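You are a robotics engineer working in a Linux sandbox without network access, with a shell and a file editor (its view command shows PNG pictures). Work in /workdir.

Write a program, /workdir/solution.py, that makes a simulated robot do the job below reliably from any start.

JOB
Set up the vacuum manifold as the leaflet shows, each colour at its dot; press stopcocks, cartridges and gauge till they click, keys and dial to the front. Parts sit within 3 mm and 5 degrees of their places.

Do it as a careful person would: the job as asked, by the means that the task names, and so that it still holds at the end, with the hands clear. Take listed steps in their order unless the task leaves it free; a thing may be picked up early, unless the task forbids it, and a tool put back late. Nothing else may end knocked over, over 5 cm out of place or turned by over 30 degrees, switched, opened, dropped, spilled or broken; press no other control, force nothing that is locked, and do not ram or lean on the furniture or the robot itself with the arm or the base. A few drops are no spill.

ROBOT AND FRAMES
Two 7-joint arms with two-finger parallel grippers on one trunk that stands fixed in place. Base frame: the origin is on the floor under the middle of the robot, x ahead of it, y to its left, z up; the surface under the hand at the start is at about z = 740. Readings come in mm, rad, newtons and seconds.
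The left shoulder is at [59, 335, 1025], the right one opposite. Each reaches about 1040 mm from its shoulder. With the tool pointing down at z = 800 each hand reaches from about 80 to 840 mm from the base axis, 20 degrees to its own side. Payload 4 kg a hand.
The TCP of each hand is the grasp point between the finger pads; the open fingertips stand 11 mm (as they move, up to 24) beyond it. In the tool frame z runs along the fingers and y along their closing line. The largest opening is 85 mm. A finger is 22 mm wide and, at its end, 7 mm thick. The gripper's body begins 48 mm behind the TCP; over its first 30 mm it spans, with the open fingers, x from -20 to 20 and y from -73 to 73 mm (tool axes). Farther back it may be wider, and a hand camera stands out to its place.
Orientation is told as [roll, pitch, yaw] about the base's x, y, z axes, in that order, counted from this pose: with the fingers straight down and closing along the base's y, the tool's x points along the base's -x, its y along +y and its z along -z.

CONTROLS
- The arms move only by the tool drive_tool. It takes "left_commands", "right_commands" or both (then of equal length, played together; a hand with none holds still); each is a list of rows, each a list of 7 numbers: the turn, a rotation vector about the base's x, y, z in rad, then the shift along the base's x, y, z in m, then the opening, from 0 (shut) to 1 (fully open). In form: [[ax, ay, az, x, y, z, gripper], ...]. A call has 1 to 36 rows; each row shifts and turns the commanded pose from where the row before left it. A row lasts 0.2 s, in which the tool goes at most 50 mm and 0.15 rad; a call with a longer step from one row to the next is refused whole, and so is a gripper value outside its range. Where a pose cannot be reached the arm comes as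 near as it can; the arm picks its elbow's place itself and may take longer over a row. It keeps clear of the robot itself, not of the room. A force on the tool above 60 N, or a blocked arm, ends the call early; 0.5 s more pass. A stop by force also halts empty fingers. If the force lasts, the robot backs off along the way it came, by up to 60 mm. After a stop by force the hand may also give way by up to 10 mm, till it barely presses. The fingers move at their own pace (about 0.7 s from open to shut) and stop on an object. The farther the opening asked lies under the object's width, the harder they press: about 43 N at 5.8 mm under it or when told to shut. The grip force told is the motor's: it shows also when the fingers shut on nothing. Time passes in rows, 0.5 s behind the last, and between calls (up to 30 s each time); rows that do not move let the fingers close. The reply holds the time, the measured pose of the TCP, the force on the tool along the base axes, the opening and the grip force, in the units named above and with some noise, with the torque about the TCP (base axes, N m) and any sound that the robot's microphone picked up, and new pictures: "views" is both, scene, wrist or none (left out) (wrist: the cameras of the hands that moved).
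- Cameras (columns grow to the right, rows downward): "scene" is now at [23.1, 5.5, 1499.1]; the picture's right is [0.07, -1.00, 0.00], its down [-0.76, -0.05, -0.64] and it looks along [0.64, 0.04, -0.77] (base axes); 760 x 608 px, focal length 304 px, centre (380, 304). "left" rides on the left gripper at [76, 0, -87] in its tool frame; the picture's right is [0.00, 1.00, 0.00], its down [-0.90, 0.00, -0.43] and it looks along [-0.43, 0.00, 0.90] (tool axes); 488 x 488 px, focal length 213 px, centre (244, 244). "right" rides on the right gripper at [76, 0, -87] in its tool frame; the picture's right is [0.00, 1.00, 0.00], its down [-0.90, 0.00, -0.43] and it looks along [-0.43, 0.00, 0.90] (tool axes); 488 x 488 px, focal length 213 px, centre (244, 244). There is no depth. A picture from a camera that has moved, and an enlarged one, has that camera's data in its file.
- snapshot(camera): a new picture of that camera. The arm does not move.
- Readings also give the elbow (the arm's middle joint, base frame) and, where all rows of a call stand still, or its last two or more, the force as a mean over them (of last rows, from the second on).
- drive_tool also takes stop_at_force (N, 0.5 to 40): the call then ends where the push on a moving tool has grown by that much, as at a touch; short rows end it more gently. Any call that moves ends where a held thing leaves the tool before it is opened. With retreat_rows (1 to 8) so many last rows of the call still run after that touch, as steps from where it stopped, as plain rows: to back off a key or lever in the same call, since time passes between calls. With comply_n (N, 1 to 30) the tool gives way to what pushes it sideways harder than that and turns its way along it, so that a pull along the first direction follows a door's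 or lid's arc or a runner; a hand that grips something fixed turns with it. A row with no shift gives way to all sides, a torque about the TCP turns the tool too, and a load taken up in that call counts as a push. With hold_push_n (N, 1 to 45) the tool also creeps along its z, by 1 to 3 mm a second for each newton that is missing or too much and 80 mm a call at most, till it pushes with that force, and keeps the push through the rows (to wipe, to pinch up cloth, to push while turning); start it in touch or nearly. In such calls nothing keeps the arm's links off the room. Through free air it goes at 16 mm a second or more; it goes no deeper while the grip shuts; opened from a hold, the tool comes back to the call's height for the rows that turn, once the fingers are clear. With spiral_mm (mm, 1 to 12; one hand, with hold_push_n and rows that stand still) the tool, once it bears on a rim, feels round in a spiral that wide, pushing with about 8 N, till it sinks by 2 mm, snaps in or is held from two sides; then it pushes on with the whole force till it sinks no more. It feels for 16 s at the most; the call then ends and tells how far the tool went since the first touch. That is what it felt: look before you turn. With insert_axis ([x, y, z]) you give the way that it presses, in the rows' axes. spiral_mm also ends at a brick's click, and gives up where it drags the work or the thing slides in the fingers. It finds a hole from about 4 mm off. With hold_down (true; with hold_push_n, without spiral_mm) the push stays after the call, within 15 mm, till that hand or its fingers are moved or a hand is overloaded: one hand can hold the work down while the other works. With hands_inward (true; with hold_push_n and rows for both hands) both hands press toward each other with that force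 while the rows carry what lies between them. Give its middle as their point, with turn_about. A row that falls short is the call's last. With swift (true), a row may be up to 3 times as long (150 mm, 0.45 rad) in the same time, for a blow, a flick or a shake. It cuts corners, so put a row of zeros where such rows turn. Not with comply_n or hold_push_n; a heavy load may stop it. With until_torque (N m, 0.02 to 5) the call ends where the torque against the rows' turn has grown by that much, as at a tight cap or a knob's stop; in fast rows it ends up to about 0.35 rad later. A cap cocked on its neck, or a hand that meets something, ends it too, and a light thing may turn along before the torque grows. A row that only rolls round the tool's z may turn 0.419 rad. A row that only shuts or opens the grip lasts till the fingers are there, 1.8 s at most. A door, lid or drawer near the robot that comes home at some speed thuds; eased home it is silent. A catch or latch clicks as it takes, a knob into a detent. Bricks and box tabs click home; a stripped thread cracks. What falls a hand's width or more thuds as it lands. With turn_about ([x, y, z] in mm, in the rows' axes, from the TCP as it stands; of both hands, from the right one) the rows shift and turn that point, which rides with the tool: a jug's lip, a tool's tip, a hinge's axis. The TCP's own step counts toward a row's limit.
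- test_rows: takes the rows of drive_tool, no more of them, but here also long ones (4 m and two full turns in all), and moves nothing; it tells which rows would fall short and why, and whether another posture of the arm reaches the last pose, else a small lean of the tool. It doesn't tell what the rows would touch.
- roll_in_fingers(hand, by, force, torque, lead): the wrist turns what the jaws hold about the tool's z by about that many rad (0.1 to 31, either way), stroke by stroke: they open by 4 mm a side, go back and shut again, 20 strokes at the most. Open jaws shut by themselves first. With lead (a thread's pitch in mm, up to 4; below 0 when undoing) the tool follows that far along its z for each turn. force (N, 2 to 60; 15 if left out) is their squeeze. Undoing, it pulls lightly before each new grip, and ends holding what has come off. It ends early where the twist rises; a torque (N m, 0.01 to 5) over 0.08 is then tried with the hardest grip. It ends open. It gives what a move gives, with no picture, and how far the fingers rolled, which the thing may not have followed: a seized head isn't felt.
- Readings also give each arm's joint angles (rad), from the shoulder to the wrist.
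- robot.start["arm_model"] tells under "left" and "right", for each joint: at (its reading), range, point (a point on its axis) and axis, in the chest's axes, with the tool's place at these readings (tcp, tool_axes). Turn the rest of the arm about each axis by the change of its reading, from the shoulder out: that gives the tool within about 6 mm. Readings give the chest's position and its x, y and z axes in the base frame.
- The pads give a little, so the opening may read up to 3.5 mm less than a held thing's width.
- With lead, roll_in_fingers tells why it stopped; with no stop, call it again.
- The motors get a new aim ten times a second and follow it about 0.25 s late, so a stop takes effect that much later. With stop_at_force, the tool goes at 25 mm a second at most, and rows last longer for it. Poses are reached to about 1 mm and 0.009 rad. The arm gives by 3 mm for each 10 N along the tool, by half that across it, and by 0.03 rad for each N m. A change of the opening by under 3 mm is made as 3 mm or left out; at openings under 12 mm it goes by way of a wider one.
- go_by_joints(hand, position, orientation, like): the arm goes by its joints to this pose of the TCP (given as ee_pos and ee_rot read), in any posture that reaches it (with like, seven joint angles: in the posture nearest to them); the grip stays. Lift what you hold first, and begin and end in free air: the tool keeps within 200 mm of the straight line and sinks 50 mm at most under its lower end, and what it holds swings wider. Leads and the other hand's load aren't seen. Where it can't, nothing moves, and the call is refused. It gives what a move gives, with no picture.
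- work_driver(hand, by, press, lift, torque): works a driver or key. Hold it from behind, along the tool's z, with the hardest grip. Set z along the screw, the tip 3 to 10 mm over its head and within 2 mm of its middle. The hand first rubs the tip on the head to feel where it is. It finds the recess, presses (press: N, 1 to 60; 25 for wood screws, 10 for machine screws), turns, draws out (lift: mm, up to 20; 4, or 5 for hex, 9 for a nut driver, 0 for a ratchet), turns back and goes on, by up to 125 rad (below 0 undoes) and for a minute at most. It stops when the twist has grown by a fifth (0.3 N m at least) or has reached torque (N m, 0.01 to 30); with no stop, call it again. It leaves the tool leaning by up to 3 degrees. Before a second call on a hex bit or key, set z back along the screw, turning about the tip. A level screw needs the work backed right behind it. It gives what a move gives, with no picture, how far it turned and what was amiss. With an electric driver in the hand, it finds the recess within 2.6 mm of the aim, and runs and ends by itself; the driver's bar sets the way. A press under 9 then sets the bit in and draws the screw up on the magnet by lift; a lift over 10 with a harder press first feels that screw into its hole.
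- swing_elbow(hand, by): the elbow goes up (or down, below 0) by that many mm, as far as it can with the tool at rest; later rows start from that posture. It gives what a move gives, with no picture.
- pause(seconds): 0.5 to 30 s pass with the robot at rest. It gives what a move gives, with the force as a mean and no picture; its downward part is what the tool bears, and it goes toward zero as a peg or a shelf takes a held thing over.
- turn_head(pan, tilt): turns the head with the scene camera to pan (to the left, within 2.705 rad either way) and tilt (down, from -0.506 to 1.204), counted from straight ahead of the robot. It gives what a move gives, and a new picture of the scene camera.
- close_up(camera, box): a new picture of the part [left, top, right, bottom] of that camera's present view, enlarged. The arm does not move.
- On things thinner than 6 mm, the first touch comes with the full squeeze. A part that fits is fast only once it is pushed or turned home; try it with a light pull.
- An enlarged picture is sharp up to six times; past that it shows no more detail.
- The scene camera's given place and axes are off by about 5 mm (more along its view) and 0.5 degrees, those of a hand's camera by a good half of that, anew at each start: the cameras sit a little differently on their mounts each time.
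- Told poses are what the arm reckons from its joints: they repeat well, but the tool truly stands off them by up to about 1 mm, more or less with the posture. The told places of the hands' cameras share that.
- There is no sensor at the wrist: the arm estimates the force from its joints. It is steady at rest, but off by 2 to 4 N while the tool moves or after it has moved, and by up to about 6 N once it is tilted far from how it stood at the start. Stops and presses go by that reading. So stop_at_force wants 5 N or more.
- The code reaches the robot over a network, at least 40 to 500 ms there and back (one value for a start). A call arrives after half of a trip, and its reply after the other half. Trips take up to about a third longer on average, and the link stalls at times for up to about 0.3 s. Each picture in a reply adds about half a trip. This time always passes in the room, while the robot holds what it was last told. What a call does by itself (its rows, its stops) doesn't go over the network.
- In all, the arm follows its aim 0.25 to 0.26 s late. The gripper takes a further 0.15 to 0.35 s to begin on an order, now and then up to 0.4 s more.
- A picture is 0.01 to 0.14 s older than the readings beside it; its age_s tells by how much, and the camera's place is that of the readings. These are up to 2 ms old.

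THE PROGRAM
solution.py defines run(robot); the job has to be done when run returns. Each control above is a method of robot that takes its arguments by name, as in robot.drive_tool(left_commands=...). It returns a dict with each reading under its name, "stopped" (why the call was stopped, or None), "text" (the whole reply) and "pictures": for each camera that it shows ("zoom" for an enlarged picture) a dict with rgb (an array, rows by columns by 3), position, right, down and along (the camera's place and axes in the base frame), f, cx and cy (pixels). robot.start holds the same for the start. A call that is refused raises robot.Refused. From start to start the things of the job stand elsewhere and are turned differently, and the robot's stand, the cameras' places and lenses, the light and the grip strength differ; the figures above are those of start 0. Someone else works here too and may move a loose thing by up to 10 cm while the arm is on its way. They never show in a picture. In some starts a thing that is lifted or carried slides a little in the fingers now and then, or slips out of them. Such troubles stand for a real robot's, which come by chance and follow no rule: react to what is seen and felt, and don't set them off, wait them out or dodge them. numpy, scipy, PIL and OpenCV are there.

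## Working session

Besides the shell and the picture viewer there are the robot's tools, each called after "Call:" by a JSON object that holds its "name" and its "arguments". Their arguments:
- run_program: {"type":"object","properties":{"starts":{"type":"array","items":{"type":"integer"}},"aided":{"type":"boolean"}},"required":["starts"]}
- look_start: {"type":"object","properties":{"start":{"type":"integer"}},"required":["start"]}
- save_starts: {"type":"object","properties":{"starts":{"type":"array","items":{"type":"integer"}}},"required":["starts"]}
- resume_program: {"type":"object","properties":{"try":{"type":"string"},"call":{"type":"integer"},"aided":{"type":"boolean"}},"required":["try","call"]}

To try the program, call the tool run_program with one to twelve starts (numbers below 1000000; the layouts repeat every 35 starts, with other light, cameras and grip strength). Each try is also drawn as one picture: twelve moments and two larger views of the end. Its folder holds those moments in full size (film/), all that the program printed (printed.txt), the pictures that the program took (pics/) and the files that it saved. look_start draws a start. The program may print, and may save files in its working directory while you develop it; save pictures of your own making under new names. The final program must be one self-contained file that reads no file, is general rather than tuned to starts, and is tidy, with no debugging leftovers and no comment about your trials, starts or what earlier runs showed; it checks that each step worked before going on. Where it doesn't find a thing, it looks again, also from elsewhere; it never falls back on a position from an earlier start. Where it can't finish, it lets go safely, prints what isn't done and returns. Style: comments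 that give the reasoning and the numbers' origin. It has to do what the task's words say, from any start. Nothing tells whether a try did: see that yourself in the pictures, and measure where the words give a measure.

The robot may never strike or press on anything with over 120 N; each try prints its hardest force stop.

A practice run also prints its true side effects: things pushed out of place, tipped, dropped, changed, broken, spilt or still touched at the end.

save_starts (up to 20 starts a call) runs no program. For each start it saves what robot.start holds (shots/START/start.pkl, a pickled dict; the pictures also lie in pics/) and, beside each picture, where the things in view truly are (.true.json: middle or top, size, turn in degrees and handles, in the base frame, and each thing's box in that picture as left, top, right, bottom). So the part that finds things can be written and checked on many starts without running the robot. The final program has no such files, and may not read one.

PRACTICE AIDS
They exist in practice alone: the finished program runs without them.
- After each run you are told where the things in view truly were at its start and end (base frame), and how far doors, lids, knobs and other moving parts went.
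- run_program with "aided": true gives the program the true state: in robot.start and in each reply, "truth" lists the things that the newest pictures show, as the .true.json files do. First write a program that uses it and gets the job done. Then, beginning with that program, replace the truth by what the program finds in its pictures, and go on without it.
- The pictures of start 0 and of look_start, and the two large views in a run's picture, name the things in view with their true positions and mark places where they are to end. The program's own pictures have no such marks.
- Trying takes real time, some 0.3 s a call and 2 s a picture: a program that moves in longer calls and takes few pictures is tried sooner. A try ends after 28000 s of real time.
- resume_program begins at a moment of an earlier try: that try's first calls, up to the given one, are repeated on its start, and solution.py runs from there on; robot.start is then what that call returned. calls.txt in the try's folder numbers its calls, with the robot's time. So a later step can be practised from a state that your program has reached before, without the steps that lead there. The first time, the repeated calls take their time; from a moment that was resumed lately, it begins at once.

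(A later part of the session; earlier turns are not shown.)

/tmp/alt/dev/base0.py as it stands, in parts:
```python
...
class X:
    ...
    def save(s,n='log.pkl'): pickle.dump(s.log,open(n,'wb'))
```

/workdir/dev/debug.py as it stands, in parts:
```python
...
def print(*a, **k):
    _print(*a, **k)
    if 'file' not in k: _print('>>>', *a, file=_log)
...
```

Call:
{"name": "run_program", "arguments": {"starts": [20,21,22,23,24,25]}}

```text
start 20: the program ran to its end; ended at 1095 s after 648 calls; force stops 0; side effects: none; picture: runs/051_start20/film.png
truly, at the start (base frame, mm): manifold base middle [504.0, 186.0, 759.0], turned -176.0 degrees; red catch vial middle [552.0, 22.0, 766.0], turned -134.0 degrees; yellow catch vial middle [777.0, -58.0, 766.0], turned -92.0 degrees; green catch vial middle [726.0, 143.0, 766.0], turned -142.0 degrees; blue catch vial middle [630.0, 43.0, 766.0], turned -28.0 degrees; black catch vial middle [615.0, 86.0, 766.0], turned -81.0 degrees; glass chamber middle [490.0, 437.0, 775.0], turned -143.0 degrees; manifold top plate middle [721.0, 447.0, 754.0], turned 57.0 degrees; red luer stopcock middle [511.0, -130.0, 765.0], turned -95.0 degrees; red silica cartridge middle [673.0, -280.0, 780.0], turned -86.0 degrees; yellow luer stopcock middle [503.0, -214.0, 765.0], turned -95.0 degrees; yellow silica cartridge middle [667.0, -197.0, 780.0], turned -86.0 degrees; green luer stopcock middle [515.0, -88.0, 765.0], turned -95.0 degrees; green silica cartridge middle [665.0, -155.0, 780.0], turned -86.0 degrees; blue luer stopcock middle [499.0, -255.0, 765.0], turned -95.0 degrees; blue silica cartridge middle [662.0, -113.0, 780.0], turned -86.0 degrees
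truly, at the end (base frame, mm): manifold base middle [504.0, 186.0, 759.0], turned -176.0 degrees; glass chamber middle [515.0, 187.0, 789.0], turned -176.0 degrees; manifold top plate middle [515.0, 187.0, 833.0], turned -176.0 degrees; red luer stopcock middle [602.0, 198.0, 854.0], turned -175.0 degrees; red silica cartridge middle [603.0, 193.0, 894.0], turned -176.0 degrees; yellow luer stopcock middle [569.0, 196.0, 854.0], turned -175.0 degrees; yellow silica cartridge middle [569.0, 191.0, 894.0], turned 142.0 degrees; green luer stopcock middle [535.0, 193.0, 854.0], turned -177.0 degrees; green silica cartridge middle [535.0, 188.0, 894.0], turned -161.0 degrees; blue luer stopcock middle [501.0, 191.0, 854.0], turned -176.0 degrees; blue silica cartridge middle [501.0, 186.0, 894.0], turned -176.0 degrees; black luer stopcock middle [467.0, 189.0, 854.0], turned -176.0 degrees; black silica cartridge middle [467.0, 184.0, 894.0], turned -113.0 degrees; vacuum gauge middle [425.0, 181.0, 871.0], turned -176.0 degrees; stopcock block middle [511.0, -188.0, 748.0], turned -95.0 degrees; cartridge block middle [667.0, -197.0, 748.0], turned -86.0 degrees
the manifold is set up

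start 21: the program ran to its end; ended at 1250 s after 700 calls; force stops 0; side effects: none; picture: runs/051_start21/film.png
truly, at the start (base frame, mm): manifold base middle [663.0, 114.0, 759.0], turned -176.0 degrees; red catch vial middle [590.0, 269.0, 766.0], turned 24.0 degrees; yellow catch vial middle [782.0, 2.0, 766.0], turned -99.0 degrees; green catch vial middle [785.0, 257.0, 766.0], turned -106.0 degrees; blue catch vial middle [712.0, 281.0, 766.0], turned -64.0 degrees; black catch vial middle [770.0, 353.0, 766.0], turned 84.0 degrees; glass chamber middle [509.0, 325.0, 775.0], turned -80.0 degrees; manifold top plate middle [637.0, 558.0, 754.0], turned -135.0 degrees; red luer stopcock middle [499.0, -81.0, 765.0], turned -72.0 degrees; red silica cartridge middle [637.0, -272.0, 780.0], turned -108.0 degrees; yellow luer stopcock middle [525.0, -161.0, 765.0], turned -72.0 degrees; yellow silica cartridge middle [663.0, -192.0, 780.0], turned -108.0 degrees; green luer stopcock middle [486.0, -41.0, 765.0], turned -72.0 degrees; green silica cartridge middle [676.0, -152.0, 780.0], turned -108.0 degrees; blue luer stopcock middle [538.0, -201.0, 765.0], turned -72.0 degrees; blue silica cartridge middle [690.0, -112.0, 780.0], turned -108.0 degrees
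truly, at the end (base frame, mm): manifold base middle [663.0, 114.0, 759.0], turned -176.0 degrees; glass chamber middle [674.0, 115.0, 789.0], turned 4.0 degrees; manifold top plate middle [673.0, 114.0, 833.0], turned -176.0 degrees; red silica cartridge middle [761.0, 120.0, 894.0], turned 156.0 degrees; yellow luer stopcock middle [727.0, 123.0, 854.0], turned -177.0 degrees; yellow silica cartridge middle [727.0, 118.0, 894.0], turned 175.0 degrees; green luer stopcock middle [693.0, 121.0, 854.0], turned -176.0 degrees; green silica cartridge middle [693.0, 116.0, 894.0], turned 154.0 degrees; blue luer stopcock middle [659.0, 119.0, 854.0], turned -177.0 degrees; blue silica cartridge middle [659.0, 114.0, 895.0], turned -56.0 degrees; black luer stopcock middle [625.0, 117.0, 854.0], turned -176.0 degrees; black silica cartridge middle [625.0, 112.0, 894.0], turned -142.0 degrees; vacuum gauge middle [583.0, 109.0, 871.0], turned -176.0 degrees; stopcock block middle [522.0, -135.0, 748.0], turned -72.0 degrees; cartridge block middle [663.0, -192.0, 748.0], turned -108.0 degrees
the manifold is set up

start 22: the program ran to its end; ended at 1287 s after 758 calls; force stops 0; side effects: none; picture: runs/051_start22/film.png
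truly, at the start (base frame, mm): manifold base middle [648.0, 79.0, 759.0], turned -90.0 degrees; red catch vial middle [750.0, 246.0, 766.0], turned 52.0 degrees; yellow catch vial middle [513.0, 100.0, 766.0], turned -9.0 degrees; green catch vial middle [843.0, 45.0, 766.0], turned 55.0 degrees; blue catch vial middle [776.0, -47.0, 766.0], turned 6.0 degrees; black catch vial middle [522.0, 183.0, 766.0], turned -92.0 degrees; glass chamber middle [510.0, 394.0, 775.0], turned 96.0 degrees; manifold top plate middle [668.0, 411.0, 754.0], turned -115.0 degrees; red luer stopcock middle [575.0, -167.0, 765.0], turned -77.0 degrees; red silica cartridge middle [719.0, -322.0, 780.0], turned -113.0 degrees; yellow luer stopcock middle [594.0, -249.0, 765.0], turned -77.0 degrees; yellow silica cartridge middle [751.0, -244.0, 780.0], turned -113.0 degrees; green luer stopcock middle [565.0, -126.0, 765.0], turned -77.0 degrees; green silica cartridge middle [767.0, -205.0, 780.0], turned -113.0 degrees; blue luer stopcock middle [604.0, -290.0, 765.0], turned -77.0 degrees; blue silica cartridge middle [783.0, -167.0, 780.0], turned -113.0 degrees
truly, at the end (base frame, mm): manifold base middle [648.0, 79.0, 759.0], turned -90.0 degrees; black catch vial middle [648.0, 41.0, 787.0], turned 75.0 degrees; glass chamber middle [648.0, 88.0, 789.0], turned -90.0 degrees; manifold top plate middle [647.0, 88.0, 833.0], turned -90.0 degrees; red luer stopcock middle [642.0, 176.0, 854.0], turned -90.0 degrees; red silica cartridge middle [647.0, 176.0, 894.0], turned -166.0 degrees; yellow luer stopcock middle [642.0, 142.0, 854.0], turned -89.0 degrees; yellow silica cartridge middle [647.0, 142.0, 894.0], turned -32.0 degrees; green luer stopcock middle [642.0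, 108.0, 854.0], turned -90.0 degrees; green silica cartridge middle [647.0, 108.0, 894.0], turned -91.0 degrees; blue luer stopcock middle [642.0, 74.0, 854.0], turned -90.0 degrees; blue silica cartridge middle [647.0, 74.0, 894.0], turned -90.0 degrees; black luer stopcock middle [642.0, 40.0, 854.0], turned -87.0 degrees; black silica cartridge middle [647.0, 40.0, 894.0], turned -88.0 degrees; vacuum gauge middle [647.0, -2.0, 871.0], turned -90.0 degrees; stopcock block middle [592.0, -224.0, 748.0], turned -76.0 degrees
the plate slipped out of the fingers
the yellow stopcock does not go to its place held like this
the manifold is set up

start 23: the program ran to its end; ended at 1278 s after 670 calls; force stops 0; side effects: none; picture: runs/051_start23/film.png
truly, at the start (base frame, mm): manifold base middle [673.0, 223.0, 759.0], turned 87.0 degrees; red catch vial middle [713.0, -3.0, 766.0], turned 158.0 degrees; yellow catch vial middle [511.0, 180.0, 766.0], turned -6.0 degrees; green catch vial middle [788.0, 185.0, 766.0], turned 73.0 degrees; blue catch vial middle [778.0, 93.0, 766.0], turned -174.0 degrees; black catch vial middle [786.0, 21.0, 766.0], turned -138.0 degrees; glass chamber middle [424.0, 475.0, 775.0], turned 97.0 degrees; manifold top plate middle [582.0, 568.0, 754.0], turned -78.0 degrees; red luer stopcock middle [455.0, 54.0, 765.0], turned -76.0 degrees; red silica cartridge middle [585.0, -164.0, 780.0], turned -86.0 degrees; yellow luer stopcock middle [475.0, -28.0, 765.0], turned -76.0 degrees; yellow silica cartridge middle [580.0, -80.0, 780.0], turned -86.0 degrees; green luer stopcock middle [445.0, 95.0, 765.0], turned -76.0 degrees; green silica cartridge middle [577.0, -38.0, 780.0], turned -86.0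 degrees; blue luer stopcock middle [485.0, -69.0, 765.0], turned -76.0 degrees; blue silica cartridge middle [575.0, 4.0, 780.0], turned -86.0 degrees
truly, at the end (base frame, mm): manifold base middle [673.0, 223.0, 759.0], turned 87.0 degrees; red catch vial middle [668.0, 125.0, 787.0], turned 102.0 degrees; glass chamber middle [672.0, 212.0, 789.0], turned 87.0 degrees; manifold top plate middle [671.0, 212.0, 833.0], turned 87.0 degrees; red luer stopcock middle [671.0, 124.0, 854.0], turned 85.0 degrees; red silica cartridge middle [666.0, 124.0, 894.0], turned 59.0 degrees; yellow luer stopcock middle [673.0, 158.0, 854.0], turned 87.0 degrees; yellow silica cartridge middle [668.0, 158.0, 894.0], turned 59.0 degrees; green luer stopcock middle [675.0, 192.0, 854.0], turned 87.0 degrees; green silica cartridge middle [670.0, 192.0, 894.0], turned 57.0 degrees; blue luer stopcock middle [677.0, 226.0, 854.0], turned 87.0 degrees; blue silica cartridge middle [672.0, 226.0, 895.0], turned 57.0 degrees; black luer stopcock middle [679.0, 260.0, 854.0], turned 87.0 degrees; black silica cartridge middle [674.0, 260.0, 894.0], turned -18.0 degrees; vacuum gauge middle [677.0, 302.0, 871.0], turned 86.0 degrees; cartridge block middle [580.0, -80.0, 748.0], turned -86.0 degrees
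the chamber is not where it was
moved: chamber
the manifold is set up

start 24: the program ran to its end; ended at 1444 s after 837 calls; force stops 0; side effects: none; picture: runs/051_start24/film.png
truly, at the start (base frame, mm): manifold base middle [524.0, 111.0, 759.0], turned 162.0 degrees; red catch vial middle [769.0, -104.0, 766.0], turned -120.0 degrees; yellow catch vial middle [690.0, -14.0, 766.0], turned 5.0 degrees; green catch vial middle [457.0, -46.0, 766.0], turned 56.0 degrees; blue catch vial middle [455.0, 235.0, 766.0], turned -76.0 degrees; black catch vial middle [636.0, -53.0, 766.0], turned 14.0 degrees; glass chamber middle [501.0, 353.0, 775.0], turned 158.0 degrees; manifold top plate middle [805.0, 424.0, 754.0], turned -133.0 degrees; red luer stopcock middle [510.0, -181.0, 765.0], turned -101.0 degrees; red silica cartridge middle [705.0, -297.0, 780.0], turned -66.0 degrees; yellow luer stopcock middle [493.0, -263.0, 765.0], turned -101.0 degrees; yellow silica cartridge middle [671.0, -220.0, 780.0], turned -66.0 degrees; green luer stopcock middle [518.0, -140.0, 765.0], turned -101.0 degrees; green silica cartridge middle [654.0, -182.0, 780.0], turned -66.0 degrees; blue luer stopcock middle [485.0, -305.0, 765.0], turned -101.0 degrees; blue silica cartridge middle [637.0, -143.0, 780.0], turned -66.0 degrees
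truly, at the end (base frame, mm): manifold base middle [524.0, 111.0, 759.0], turned 162.0 degrees; glass chamber middle [533.0, 108.0, 789.0], turned 162.0 degrees; manifold top plate middle [533.0, 107.0, 833.0], turned 162.0 degrees; red luer stopcock middle [618.0, 85.0, 854.0], turned 163.0 degrees; red silica cartridge middle [616.0, 80.0, 894.0], turned -154.0 degrees; yellow luer stopcock middle [586.0, 96.0, 854.0], turned 162.0 degrees; yellow silica cartridge middle [584.0, 91.0, 894.0], turned 177.0 degrees; green luer stopcock middle [553.0, 106.0, 854.0], turned 161.0 degrees; green silica cartridge middle [552.0, 101.0, 894.0], turned -166.0 degrees; blue luer stopcock middle [521.0, 117.0, 854.0], turned 162.0 degrees; blue silica cartridge middle [519.0, 112.0, 894.0], turned 175.0 degrees; black luer stopcock middle [489.0, 127.0, 854.0], turned 163.0 degrees; black silica cartridge middle [487.0, 122.0, 894.0], turned -33.0 degrees; vacuum gauge middle [447.0, 135.0, 871.0], turned 162.0 degrees; stopcock block middle [504.0, -239.0, 748.0], turned -101.0 degrees; cartridge block middle [671.0, -219.0, 748.0], turned -66.0 degrees
the red stopcock does not sit right
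the place of the green cartridge keeps moving
the place of the green cartridge keeps moving
the manifold is set up

start 25: the program ran to its end; ended at 1262 s after 699 calls; force stops 0; side effects: none; picture: runs/051_start25/film.png
truly, at the start (base frame, mm): manifold base middle [604.0, 94.0, 759.0], turned -104.0 degrees; red catch vial middle [743.0, 183.0, 766.0], turned -164.0 degrees; yellow catch vial middle [616.0, 469.0, 766.0], turned -91.0 degrees; green catch vial middle [801.0, 184.0, 766.0], turned 75.0 degrees; blue catch vial middle [829.0, 324.0, 766.0], turned -73.0 degrees; black catch vial middle [769.0, -40.0, 766.0], turned -153.0 degrees; glass chamber middle [494.0, 343.0, 775.0], turned -25.0 degrees; manifold top plate middle [721.0, 443.0, 754.0], turned -68.0 degrees; red luer stopcock middle [552.0, -165.0, 765.0], turned -95.0 degrees; red silica cartridge middle [791.0, -316.0, 780.0], turned -75.0 degrees; yellow luer stopcock middle [544.0, -248.0, 765.0], turned -95.0 degrees; yellow silica cartridge middle [770.0, -235.0, 780.0], turned -75.0 degrees; green luer stopcock middle [556.0, -123.0, 765.0], turned -95.0 degrees; green silica cartridge middle [759.0, -194.0, 780.0], turned -75.0 degrees; blue luer stopcock middle [540.0, -290.0, 765.0], turned -95.0 degrees; blue silica cartridge middle [749.0, -153.0, 780.0], turned -75.0 degrees
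truly, at the end (base frame, mm): manifold base middle [604.0, 94.0, 759.0], turned -104.0 degrees; black catch vial middle [595.0, 56.0, 787.0], turned -170.0 degrees; glass chamber middle [606.0, 103.0, 789.0], turned -104.0 degrees; manifold top plate middle [605.0, 103.0, 833.0], turned -104.0 degrees; red luer stopcock middle [621.0, 189.0, 854.0], turned -103.0 degrees; red silica cartridge middle [626.0, 188.0, 894.0], turned -138.0 degrees; yellow luer stopcock middle [613.0, 156.0, 854.0], turned -104.0 degrees; yellow silica cartridge middle [618.0, 155.0, 894.0], turned -46.0 degrees; green luer stopcock middle [605.0, 123.0, 854.0], turned -105.0 degrees; green silica cartridge middle [610.0, 122.0, 894.0], turned -59.0 degrees; blue luer stopcock middle [597.0, 90.0, 854.0], turned -104.0 degrees; blue silica cartridge middle [602.0, 89.0, 894.0], turned 45.0 degrees; black luer stopcock middle [588.0, 57.0, 854.0], turned -105.0 degrees; black silica cartridge middle [593.0, 56.0, 894.0], turned 3.0 degrees; vacuum gauge middle [583.0, 15.0, 871.0], turned -104.0 degrees; stopcock block middle [552.0, -223.0, 748.0], turned -95.0 degrees
the manifold is set up
```

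```bash
cd /workdir; cmp solution.py runs/051_start20/solution.py && echo same; ls runs/051_start24 runs/051_start24/film; python3 -c "
from PIL import Image
print(Image.open('runs/051_start24/film.png').size)
import glob
for f in sorted(glob.glob('runs/051_start24/film/*')): print(f, Image.open(f).size)"
```

```text
same
runs/051_start24:
calls.txt
film
film.png
pics
printed.txt
solution.py

runs/051_start24/film:
00_0s.png
01_59s.png
02_128s.png
03_181s.png
04_262s.png
05_372s.png
06_463s.png
07_648s.png
08_893s.png
09_1100s.png
10_1287s.png
11_1444s.png
(1280, 1000)
runs/051_start24/film/00_0s.png (640, 400)
runs/051_start24/film/01_59s.png (640, 400)
runs/051_start24/film/02_128s.png (640, 400)
runs/051_start24/film/03_181s.png (640, 400)
runs/051_start24/film/04_262s.png (640, 400)
runs/051_start24/film/05_372s.png (640, 400)
runs/051_start24/film/06_463s.png (640, 400)
runs/051_start24/film/07_648s.png (640, 400)
runs/051_start24/film/08_893s.png (640, 400)
runs/051_start24/film/09_1100s.png (640, 400)
runs/051_start24/film/10_1287s.png (640, 400)
runs/051_start24/film/11_1444s.png (640, 400)
```

View /workdir/runs/051_start24/film.png

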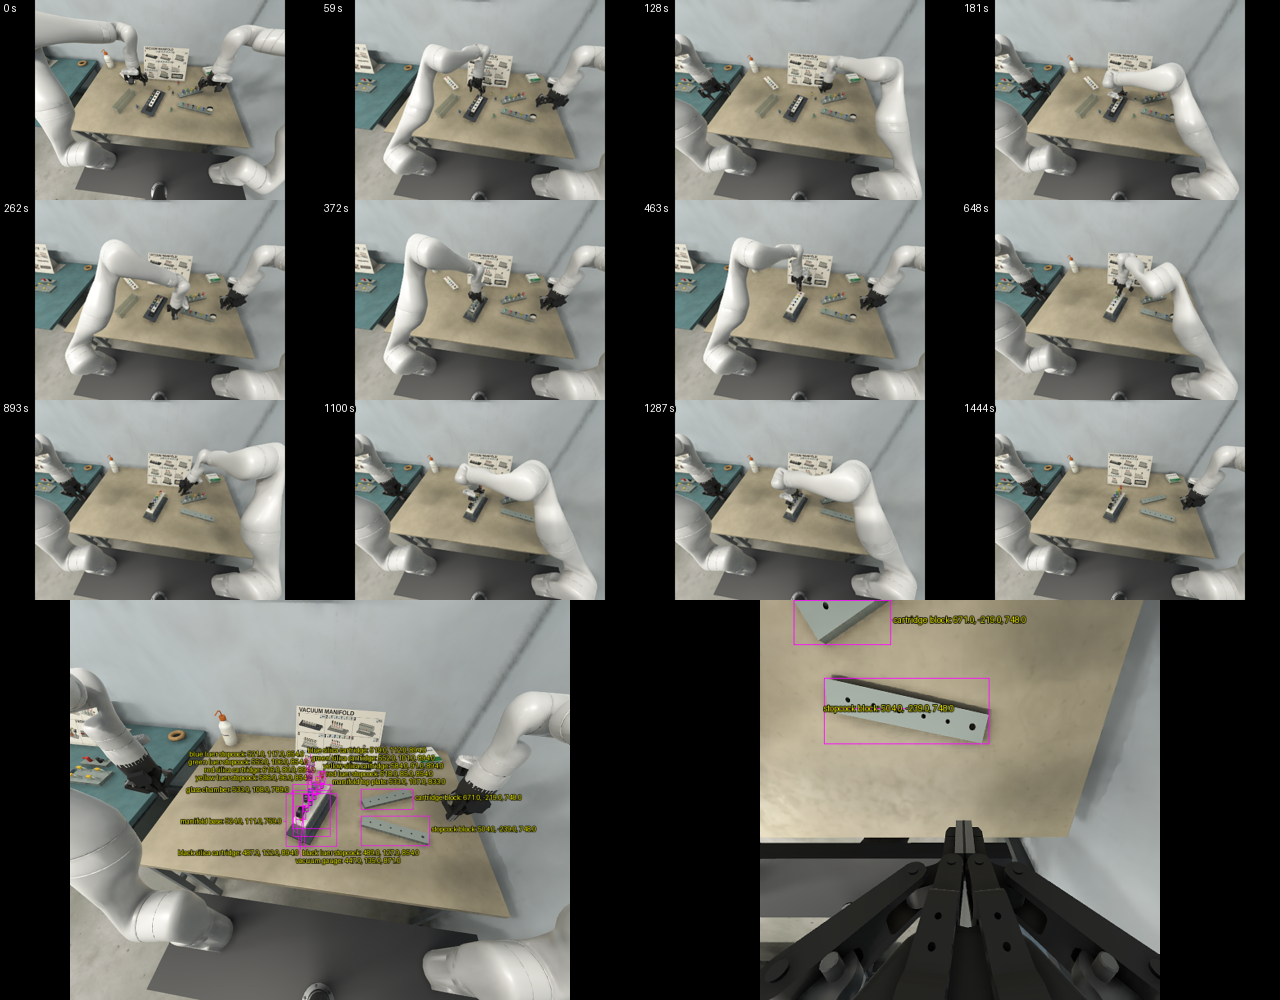

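Call:
{"name": "run_program", "arguments": {"starts": [26,27,28,29]}}

```text
start 26: the program ran to its end; ended at 1815 s after 864 calls; force stops 0; side effects: none; picture: runs/052_start26/film.png
truly, at the start (base frame, mm): manifold base middle [633.0, 146.0, 759.0], turned -81.0 degrees; red catch vial middle [814.0, 175.0, 766.0], turned 102.0 degrees; yellow catch vial middle [760.0, 304.0, 766.0], turned 47.0 degrees; green catch vial middle [840.0, 16.0, 766.0], turned -126.0 degrees; blue catch vial middle [787.0, 235.0, 766.0], turned -149.0 degrees; black catch vial middle [854.0, 99.0, 766.0], turned 80.0 degrees; glass chamber middle [648.0, 465.0, 775.0], turned 79.0 degrees; manifold top plate middle [887.0, 454.0, 754.0], turned -76.0 degrees; red luer stopcock middle [559.0, -146.0, 765.0], turned -80.0 degrees; red silica cartridge middle [668.0, -226.0, 780.0], turned -93.0 degrees; yellow luer stopcock middle [574.0, -229.0, 765.0], turned -80.0 degrees; yellow silica cartridge middle [673.0, -142.0, 780.0], turned -93.0 degrees; green luer stopcock middle [551.0, -105.0, 765.0], turned -80.0 degrees; green silica cartridge middle [675.0, -100.0, 780.0], turned -93.0 degrees; blue luer stopcock middle [582.0, -270.0, 765.0], turned -80.0 degrees; blue silica cartridge middle [678.0, -58.0, 780.0], turned -93.0 degrees
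truly, at the end (base frame, mm): manifold base middle [633.0, 146.0, 759.0], turned -81.0 degrees; glass chamber middle [632.0, 157.0, 789.0], turned -81.0 degrees; manifold top plate middle [631.0, 156.0, 833.0], turned -81.0 degrees; red luer stopcock middle [612.0, 242.0, 854.0], turned -80.0 degrees; red silica cartridge middle [617.0, 243.0, 894.0], turned -81.0 degrees; yellow luer stopcock middle [618.0, 209.0, 854.0], turned -79.0 degrees; yellow silica cartridge middle [623.0, 209.0, 894.0], turned -148.0 degrees; green luer stopcock middle [623.0, 175.0, 854.0], turned -81.0 degrees; green silica cartridge middle [628.0, 176.0, 895.0], turned -78.0 degrees; blue luer stopcock middle [629.0, 142.0, 854.0], turned -81.0 degrees; blue silica cartridge middle [634.0, 142.0, 894.0], turned -77.0 degrees; black luer stopcock middle [634.0, 108.0, 854.0], turned -80.0 degrees; black silica cartridge middle [639.0, 109.0, 894.0], turned -172.0 degrees; vacuum gauge middle [646.0, 67.0, 871.0], turned -81.0 degrees; stopcock block middle [574.0, -204.0, 748.0], turned -80.0 degrees; cartridge block middle [673.0, -142.0, 748.0], turned -93.0 degrees
the green stopcock slipped out of the fingers
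the green stopcock does not go to its place held like this
the green stopcock does not go to its place held like this
the green stopcock does not go to its place held like this
the green stopcock does not go to its place held like this
the green stopcock does not go to its place held like this
the manifold is set up

start 27: the program ran to its end; ended at 1331 s after 629 calls; force stops 0; side effects: none; picture: runs/052_start27/film.png
truly, at the start (base frame, mm): manifold base middle [489.0, 113.0, 759.0], turned 172.0 degrees; red catch vial middle [590.0, 245.0, 766.0], turned -135.0 degrees; yellow catch vial middle [850.0, 404.0, 766.0], turned 154.0 degrees; green catch vial middle [635.0, 290.0, 766.0], turned 139.0 degrees; blue catch vial middle [719.0, 319.0, 766.0], turned -84.0 degrees; black catch vial middle [731.0, 33.0, 766.0], turned -71.0 degrees; glass chamber middle [458.0, 439.0, 775.0], turned 80.0 degrees; manifold top plate middle [611.0, 443.0, 754.0], turned -61.0 degrees; red luer stopcock middle [599.0, -92.0, 765.0], turned -86.0 degrees; red silica cartridge middle [686.0, -200.0, 780.0], turned -92.0 degrees; yellow luer stopcock middle [605.0, -176.0, 765.0], turned -86.0 degrees; yellow silica cartridge middle [689.0, -116.0, 780.0], turned -92.0 degrees; green luer stopcock middle [596.0, -50.0, 765.0], turned -86.0 degrees; green silica cartridge middle [691.0, -74.0, 780.0], turned -92.0 degrees; blue luer stopcock middle [608.0, -218.0, 765.0], turned -86.0 degrees; blue silica cartridge middle [693.0, -32.0, 780.0], turned -92.0 degrees
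truly, at the end (base frame, mm): manifold base middle [489.0, 113.0, 759.0], turned 172.0 degrees; red catch vial middle [586.0, 99.0, 787.0], turned -144.0 degrees; yellow catch vial middle [553.0, 104.0, 787.0], turned -113.0 degrees; blue catch vial middle [486.0, 114.0, 787.0], turned 13.0 degrees; black catch vial middle [452.0, 119.0, 787.0], turned 27.0 degrees; glass chamber middle [500.0, 112.0, 789.0], turned -8.0 degrees; manifold top plate middle [500.0, 112.0, 833.0], turned 172.0 degrees; red luer stopcock middle [588.0, 105.0, 854.0], turned 172.0 degrees; red silica cartridge middle [588.0, 100.0, 894.0], turned 96.0 degrees; yellow luer stopcock middle [555.0, 110.0, 854.0], turned 172.0 degrees; yellow silica cartridge middle [554.0, 105.0, 894.0], turned -160.0 degrees; green luer stopcock middle [521.0, 115.0, 854.0], turned 172.0 degrees; green silica cartridge middle [520.0, 109.0, 894.0], turned -173.0 degrees; blue luer stopcock middle [487.0, 119.0, 854.0], turned 171.0 degrees; blue silica cartridge middle [487.0, 114.0, 894.0], turned -172.0 degrees; black luer stopcock middle [454.0, 124.0, 854.0], turned 172.0 degrees
the left hand did not get there (None)
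the manifold is set up

start 28: the program ran to its end; ended at 1242 s after 651 calls; force stops 0; side effects: none; picture: runs/052_start28/film.png
truly, at the start (base frame, mm): manifold base middle [611.0, 86.0, 759.0], turned -88.0 degrees; red catch vial middle [737.0, 117.0, 766.0], turned -16.0 degrees; yellow catch vial middle [467.0, 84.0, 766.0], turned -99.0 degrees; green catch vial middle [730.0, 42.0, 766.0], turned 91.0 degrees; blue catch vial middle [718.0, 243.0, 766.0], turned -129.0 degrees; black catch vial middle [759.0, 223.0, 766.0], turned 13.0 degrees; glass chamber middle [538.0, 404.0, 775.0], turned -70.0 degrees; manifold top plate middle [723.0, 405.0, 754.0], turned -67.0 degrees; red luer stopcock middle [561.0, -186.0, 765.0], turned -84.0 degrees; red silica cartridge middle [685.0, -328.0, 780.0], turned -98.0 degrees; yellow luer stopcock middle [569.0, -269.0, 765.0], turned -84.0 degrees; yellow silica cartridge middle [697.0, -245.0, 780.0], turned -98.0 degrees; green luer stopcock middle [557.0, -144.0, 765.0], turned -84.0 degrees; green silica cartridge middle [703.0, -204.0, 780.0], turned -98.0 degrees; blue luer stopcock middle [573.0, -311.0, 765.0], turned -84.0 degrees; blue silica cartridge middle [709.0, -162.0, 780.0], turned -98.0 degrees
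truly, at the end (base frame, mm): manifold base middle [611.0, 86.0, 759.0], turned -88.0 degrees; glass chamber middle [610.0, 95.0, 789.0], turned -88.0 degrees; manifold top plate middle [610.0, 95.0, 833.0], turned -88.0 degrees; red luer stopcock middle [601.0, 183.0, 854.0], turned -87.0 degrees; red silica cartridge middle [606.0, 183.0, 895.0], turned -163.0 degrees; yellow luer stopcock middle [602.0, 149.0, 854.0], turned -88.0 degrees; yellow silica cartridge middle [607.0, 149.0, 894.0], turned -88.0 degrees; green luer stopcock middle [604.0, 115.0, 854.0], turned -88.0 degrees; green silica cartridge middle [609.0, 115.0, 894.0], turned -87.0 degrees; blue luer stopcock middle [605.0, 81.0, 854.0], turned -88.0 degrees; blue silica cartridge middle [610.0, 81.0, 894.0], turned -89.0 degrees; black luer stopcock middle [607.0, 47.0, 854.0], turned -88.0 degrees; black silica cartridge middle [612.0, 47.0, 894.0], turned 122.0 degrees; vacuum gauge middle [614.0, 5.0, 871.0], turned -87.0 degrees; stopcock block middle [571.0, -243.0, 748.0], turned -84.0 degrees; cartridge block middle [697.0, -245.0, 748.0], turned -98.0 degrees
the manifold is set up

start 29: the program ran to its end; ended at 1773 s after 831 calls; force stops 0; side effects: none; picture: runs/052_start29/film.png
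truly, at the start (base frame, mm): manifold base middle [598.0, 29.0, 759.0], turned -90.0 degrees; red catch vial middle [420.0, -34.0, 766.0], turned -144.0 degrees; yellow catch vial middle [779.0, 65.0, 766.0], turned -160.0 degrees; green catch vial middle [721.0, 66.0, 766.0], turned 171.0 degrees; blue catch vial middle [759.0, 155.0, 766.0], turned -120.0 degrees; black catch vial middle [576.0, 224.0, 766.0], turned -22.0 degrees; glass chamber middle [480.0, 287.0, 775.0], turned 98.0 degrees; manifold top plate middle [616.0, 402.0, 754.0], turned 84.0 degrees; red luer stopcock middle [505.0, -226.0, 765.0], turned -96.0 degrees; red silica cartridge middle [724.0, -226.0, 780.0], turned -112.0 degrees; yellow luer stopcock middle [496.0, -310.0, 765.0], turned -96.0 degrees; yellow silica cartridge middle [755.0, -148.0, 780.0], turned -112.0 degrees; green luer stopcock middle [509.0, -184.0, 765.0], turned -96.0 degrees; green silica cartridge middle [770.0, -109.0, 780.0], turned -112.0 degrees; blue luer stopcock middle [492.0, -351.0, 765.0], turned -96.0 degrees; blue silica cartridge middle [786.0, -70.0, 780.0], turned -112.0 degrees
truly, at the end (base frame, mm): manifold base middle [598.0, 29.0, 759.0], turned -90.0 degrees; glass chamber middle [598.0, 38.0, 789.0], turned 90.0 degrees; manifold top plate middle [597.0, 38.0, 833.0], turned -90.0 degrees; red luer stopcock middle [592.0, 126.0, 854.0], turned -90.0 degrees; red silica cartridge middle [597.0, 126.0, 894.0], turned 165.0 degrees; yellow luer stopcock middle [592.0, 92.0, 854.0], turned -89.0 degrees; yellow silica cartridge middle [597.0, 92.0, 894.0], turned -90.0 degrees; green luer stopcock middle [592.0, 58.0, 854.0], turned -90.0 degrees; green silica cartridge middle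 [597.0, 58.0, 894.0], turned -89.0 degrees; blue luer stopcock middle [592.0, 24.0, 854.0], turned -90.0 degrees; blue silica cartridge middle [597.0, 24.0, 894.0], turned -76.0 degrees; black luer stopcock middle [592.0, -10.0, 854.0], turned -90.0 degrees; black silica cartridge middle [597.0, -10.0, 894.0], turned 120.0 degrees; vacuum gauge middle [597.0, -52.0, 871.0], turned -90.0 degrees; stopcock block middle [503.0, -284.0, 748.0], turned -95.0 degrees
the plate is not where it was
moved: plate
the red stopcock slipped out of the fingers
the red stopcock does not go to its place held like this
the red stopcock does not go to its place held like this
the red stopcock does not go to its place held like this
the red stopcock does not go to its place held like this
the manifold is set up
```

```bash
cd /workdir; ls runs | tail -4; ls runs/051_start21/pics | tail -8
```

```text
052_start26
052_start27
052_start28
052_start29
725_zoom.json
725_zoom.png
732_zoom.json
732_zoom.png
747_zoom.json
747_zoom.png
749_zoom.json
749_zoom.png
```

```bash
cd /workdir; for d in runs/051_start2* runs/052_start2*; do cmp -s solution.py $d/solution.py && echo -n "same "; done; echo
cat > /tmp/last.py <<'E'
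import glob,json,os
from PIL import Image, ImageDraw
runs=sorted(glob.glob('/workdir/runs/051_start2*')+glob.glob('/workdir/runs/052_start2*'))
M=Image.new('RGB',(5*400,2*400))
for k,d in enumerate(runs):
    f=max(glob.glob(d+'/pics/*_zoom.png'),key=lambda f:int(os.path.basename(f).split('_')[0]))
    im=Image.open(f).convert('RGB').resize((400,400),Image.LANCZOS); ImageDraw.Draw(im).text((4,4),d[-7:],fill=(255,0,255))
    M.paste(im,(k%5*400,k//5*400))
M.save('/tmp/m.png')
E
python3 /tmp/last.py
```

```text
same same same same same same same same same same 
```

View /tmp/m.png

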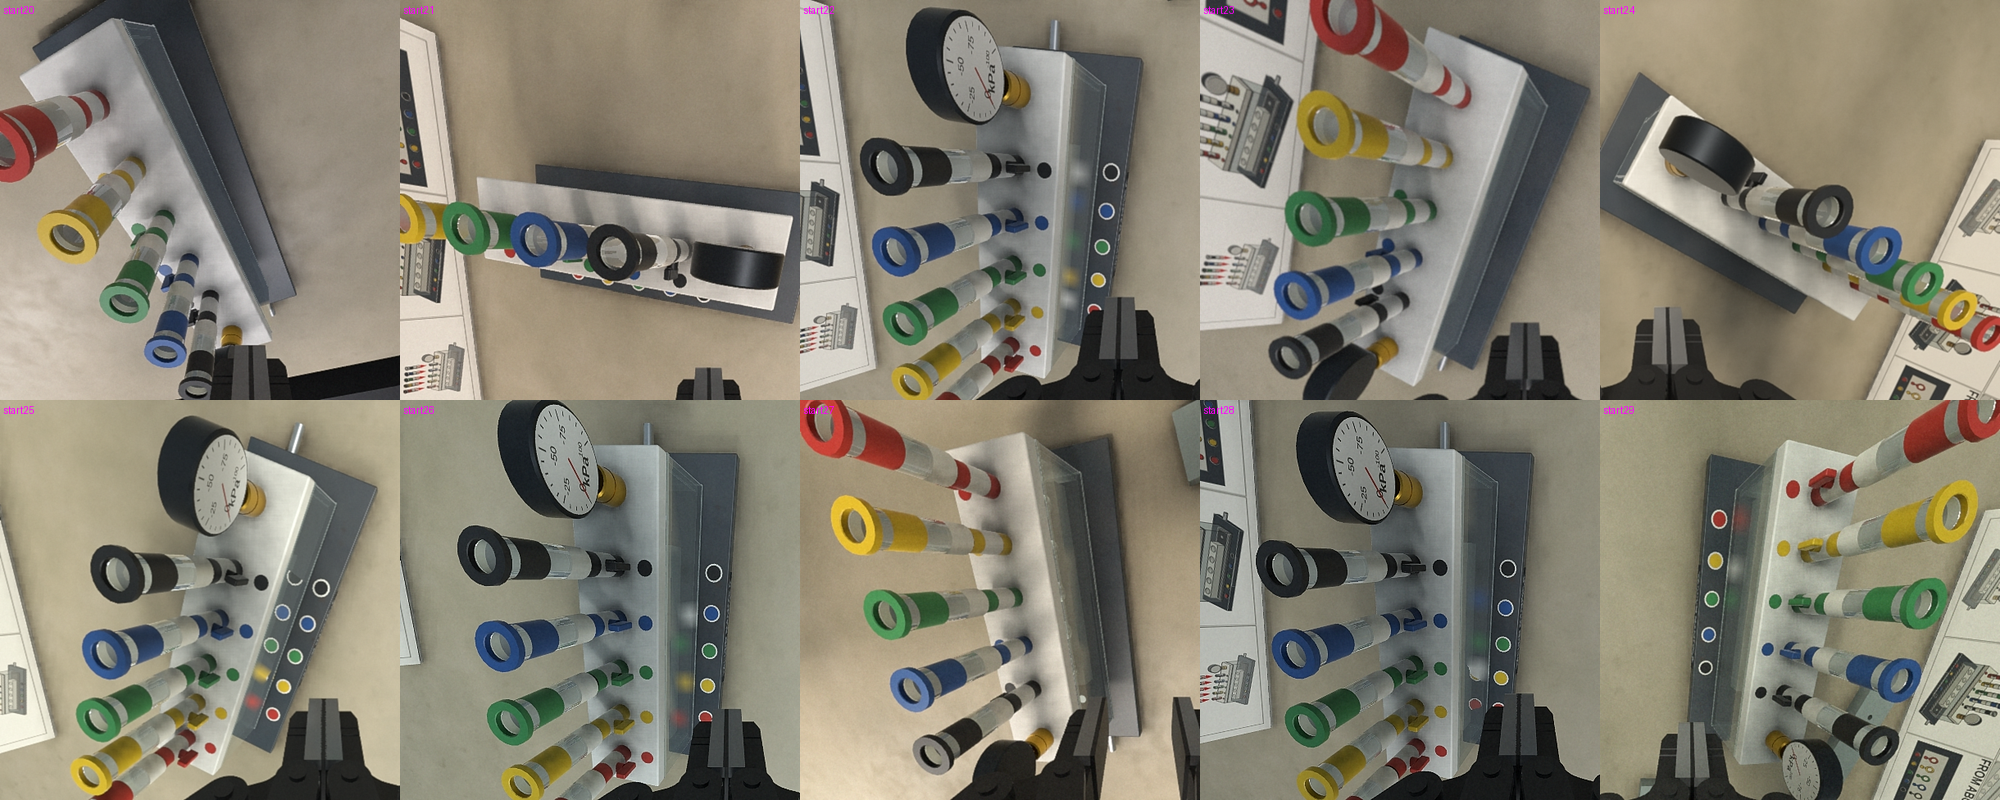

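View /workdir/runs/052_start27/film.png

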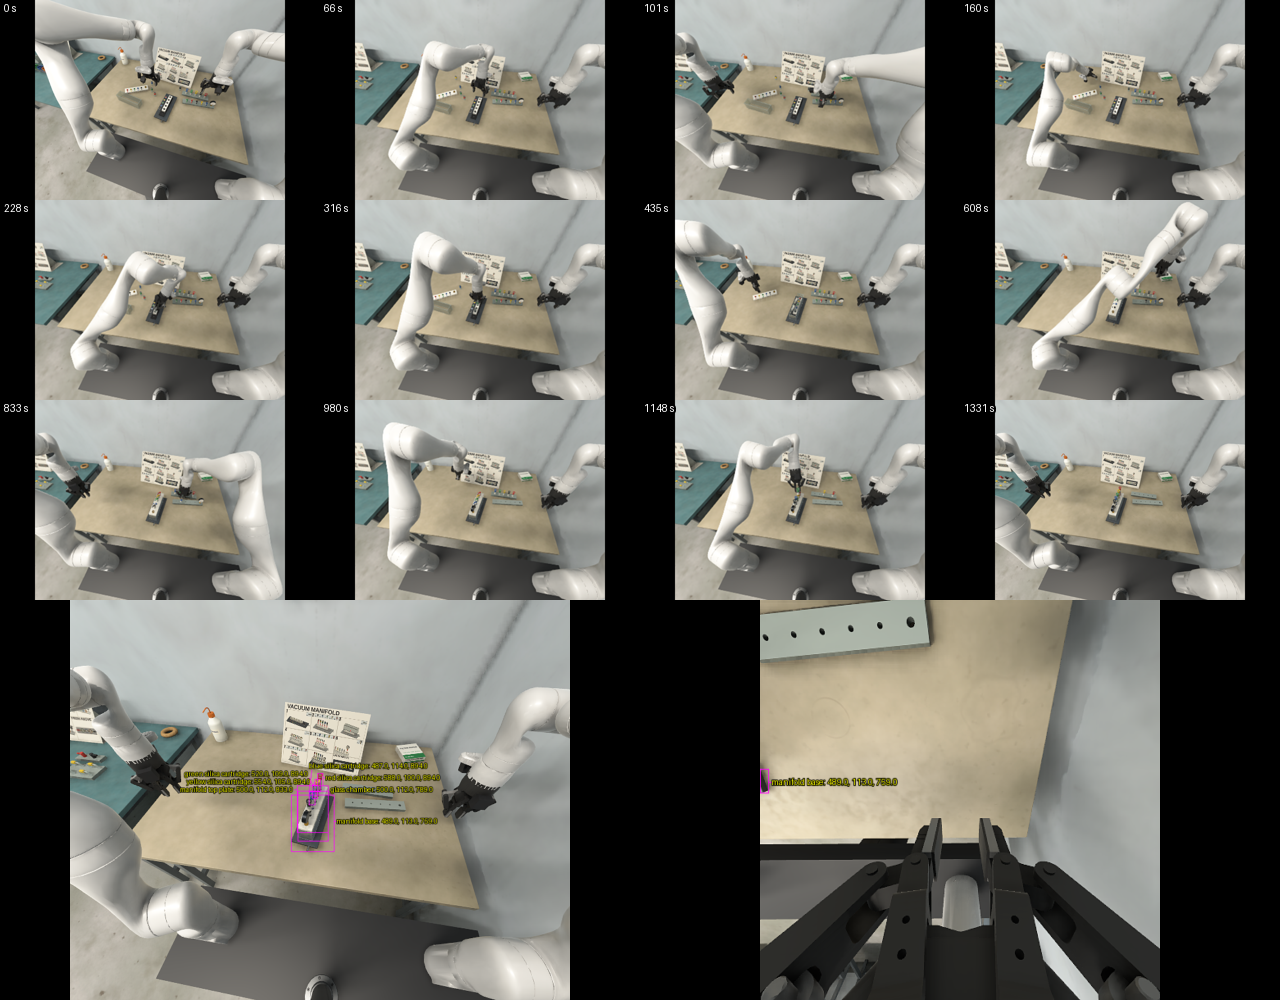

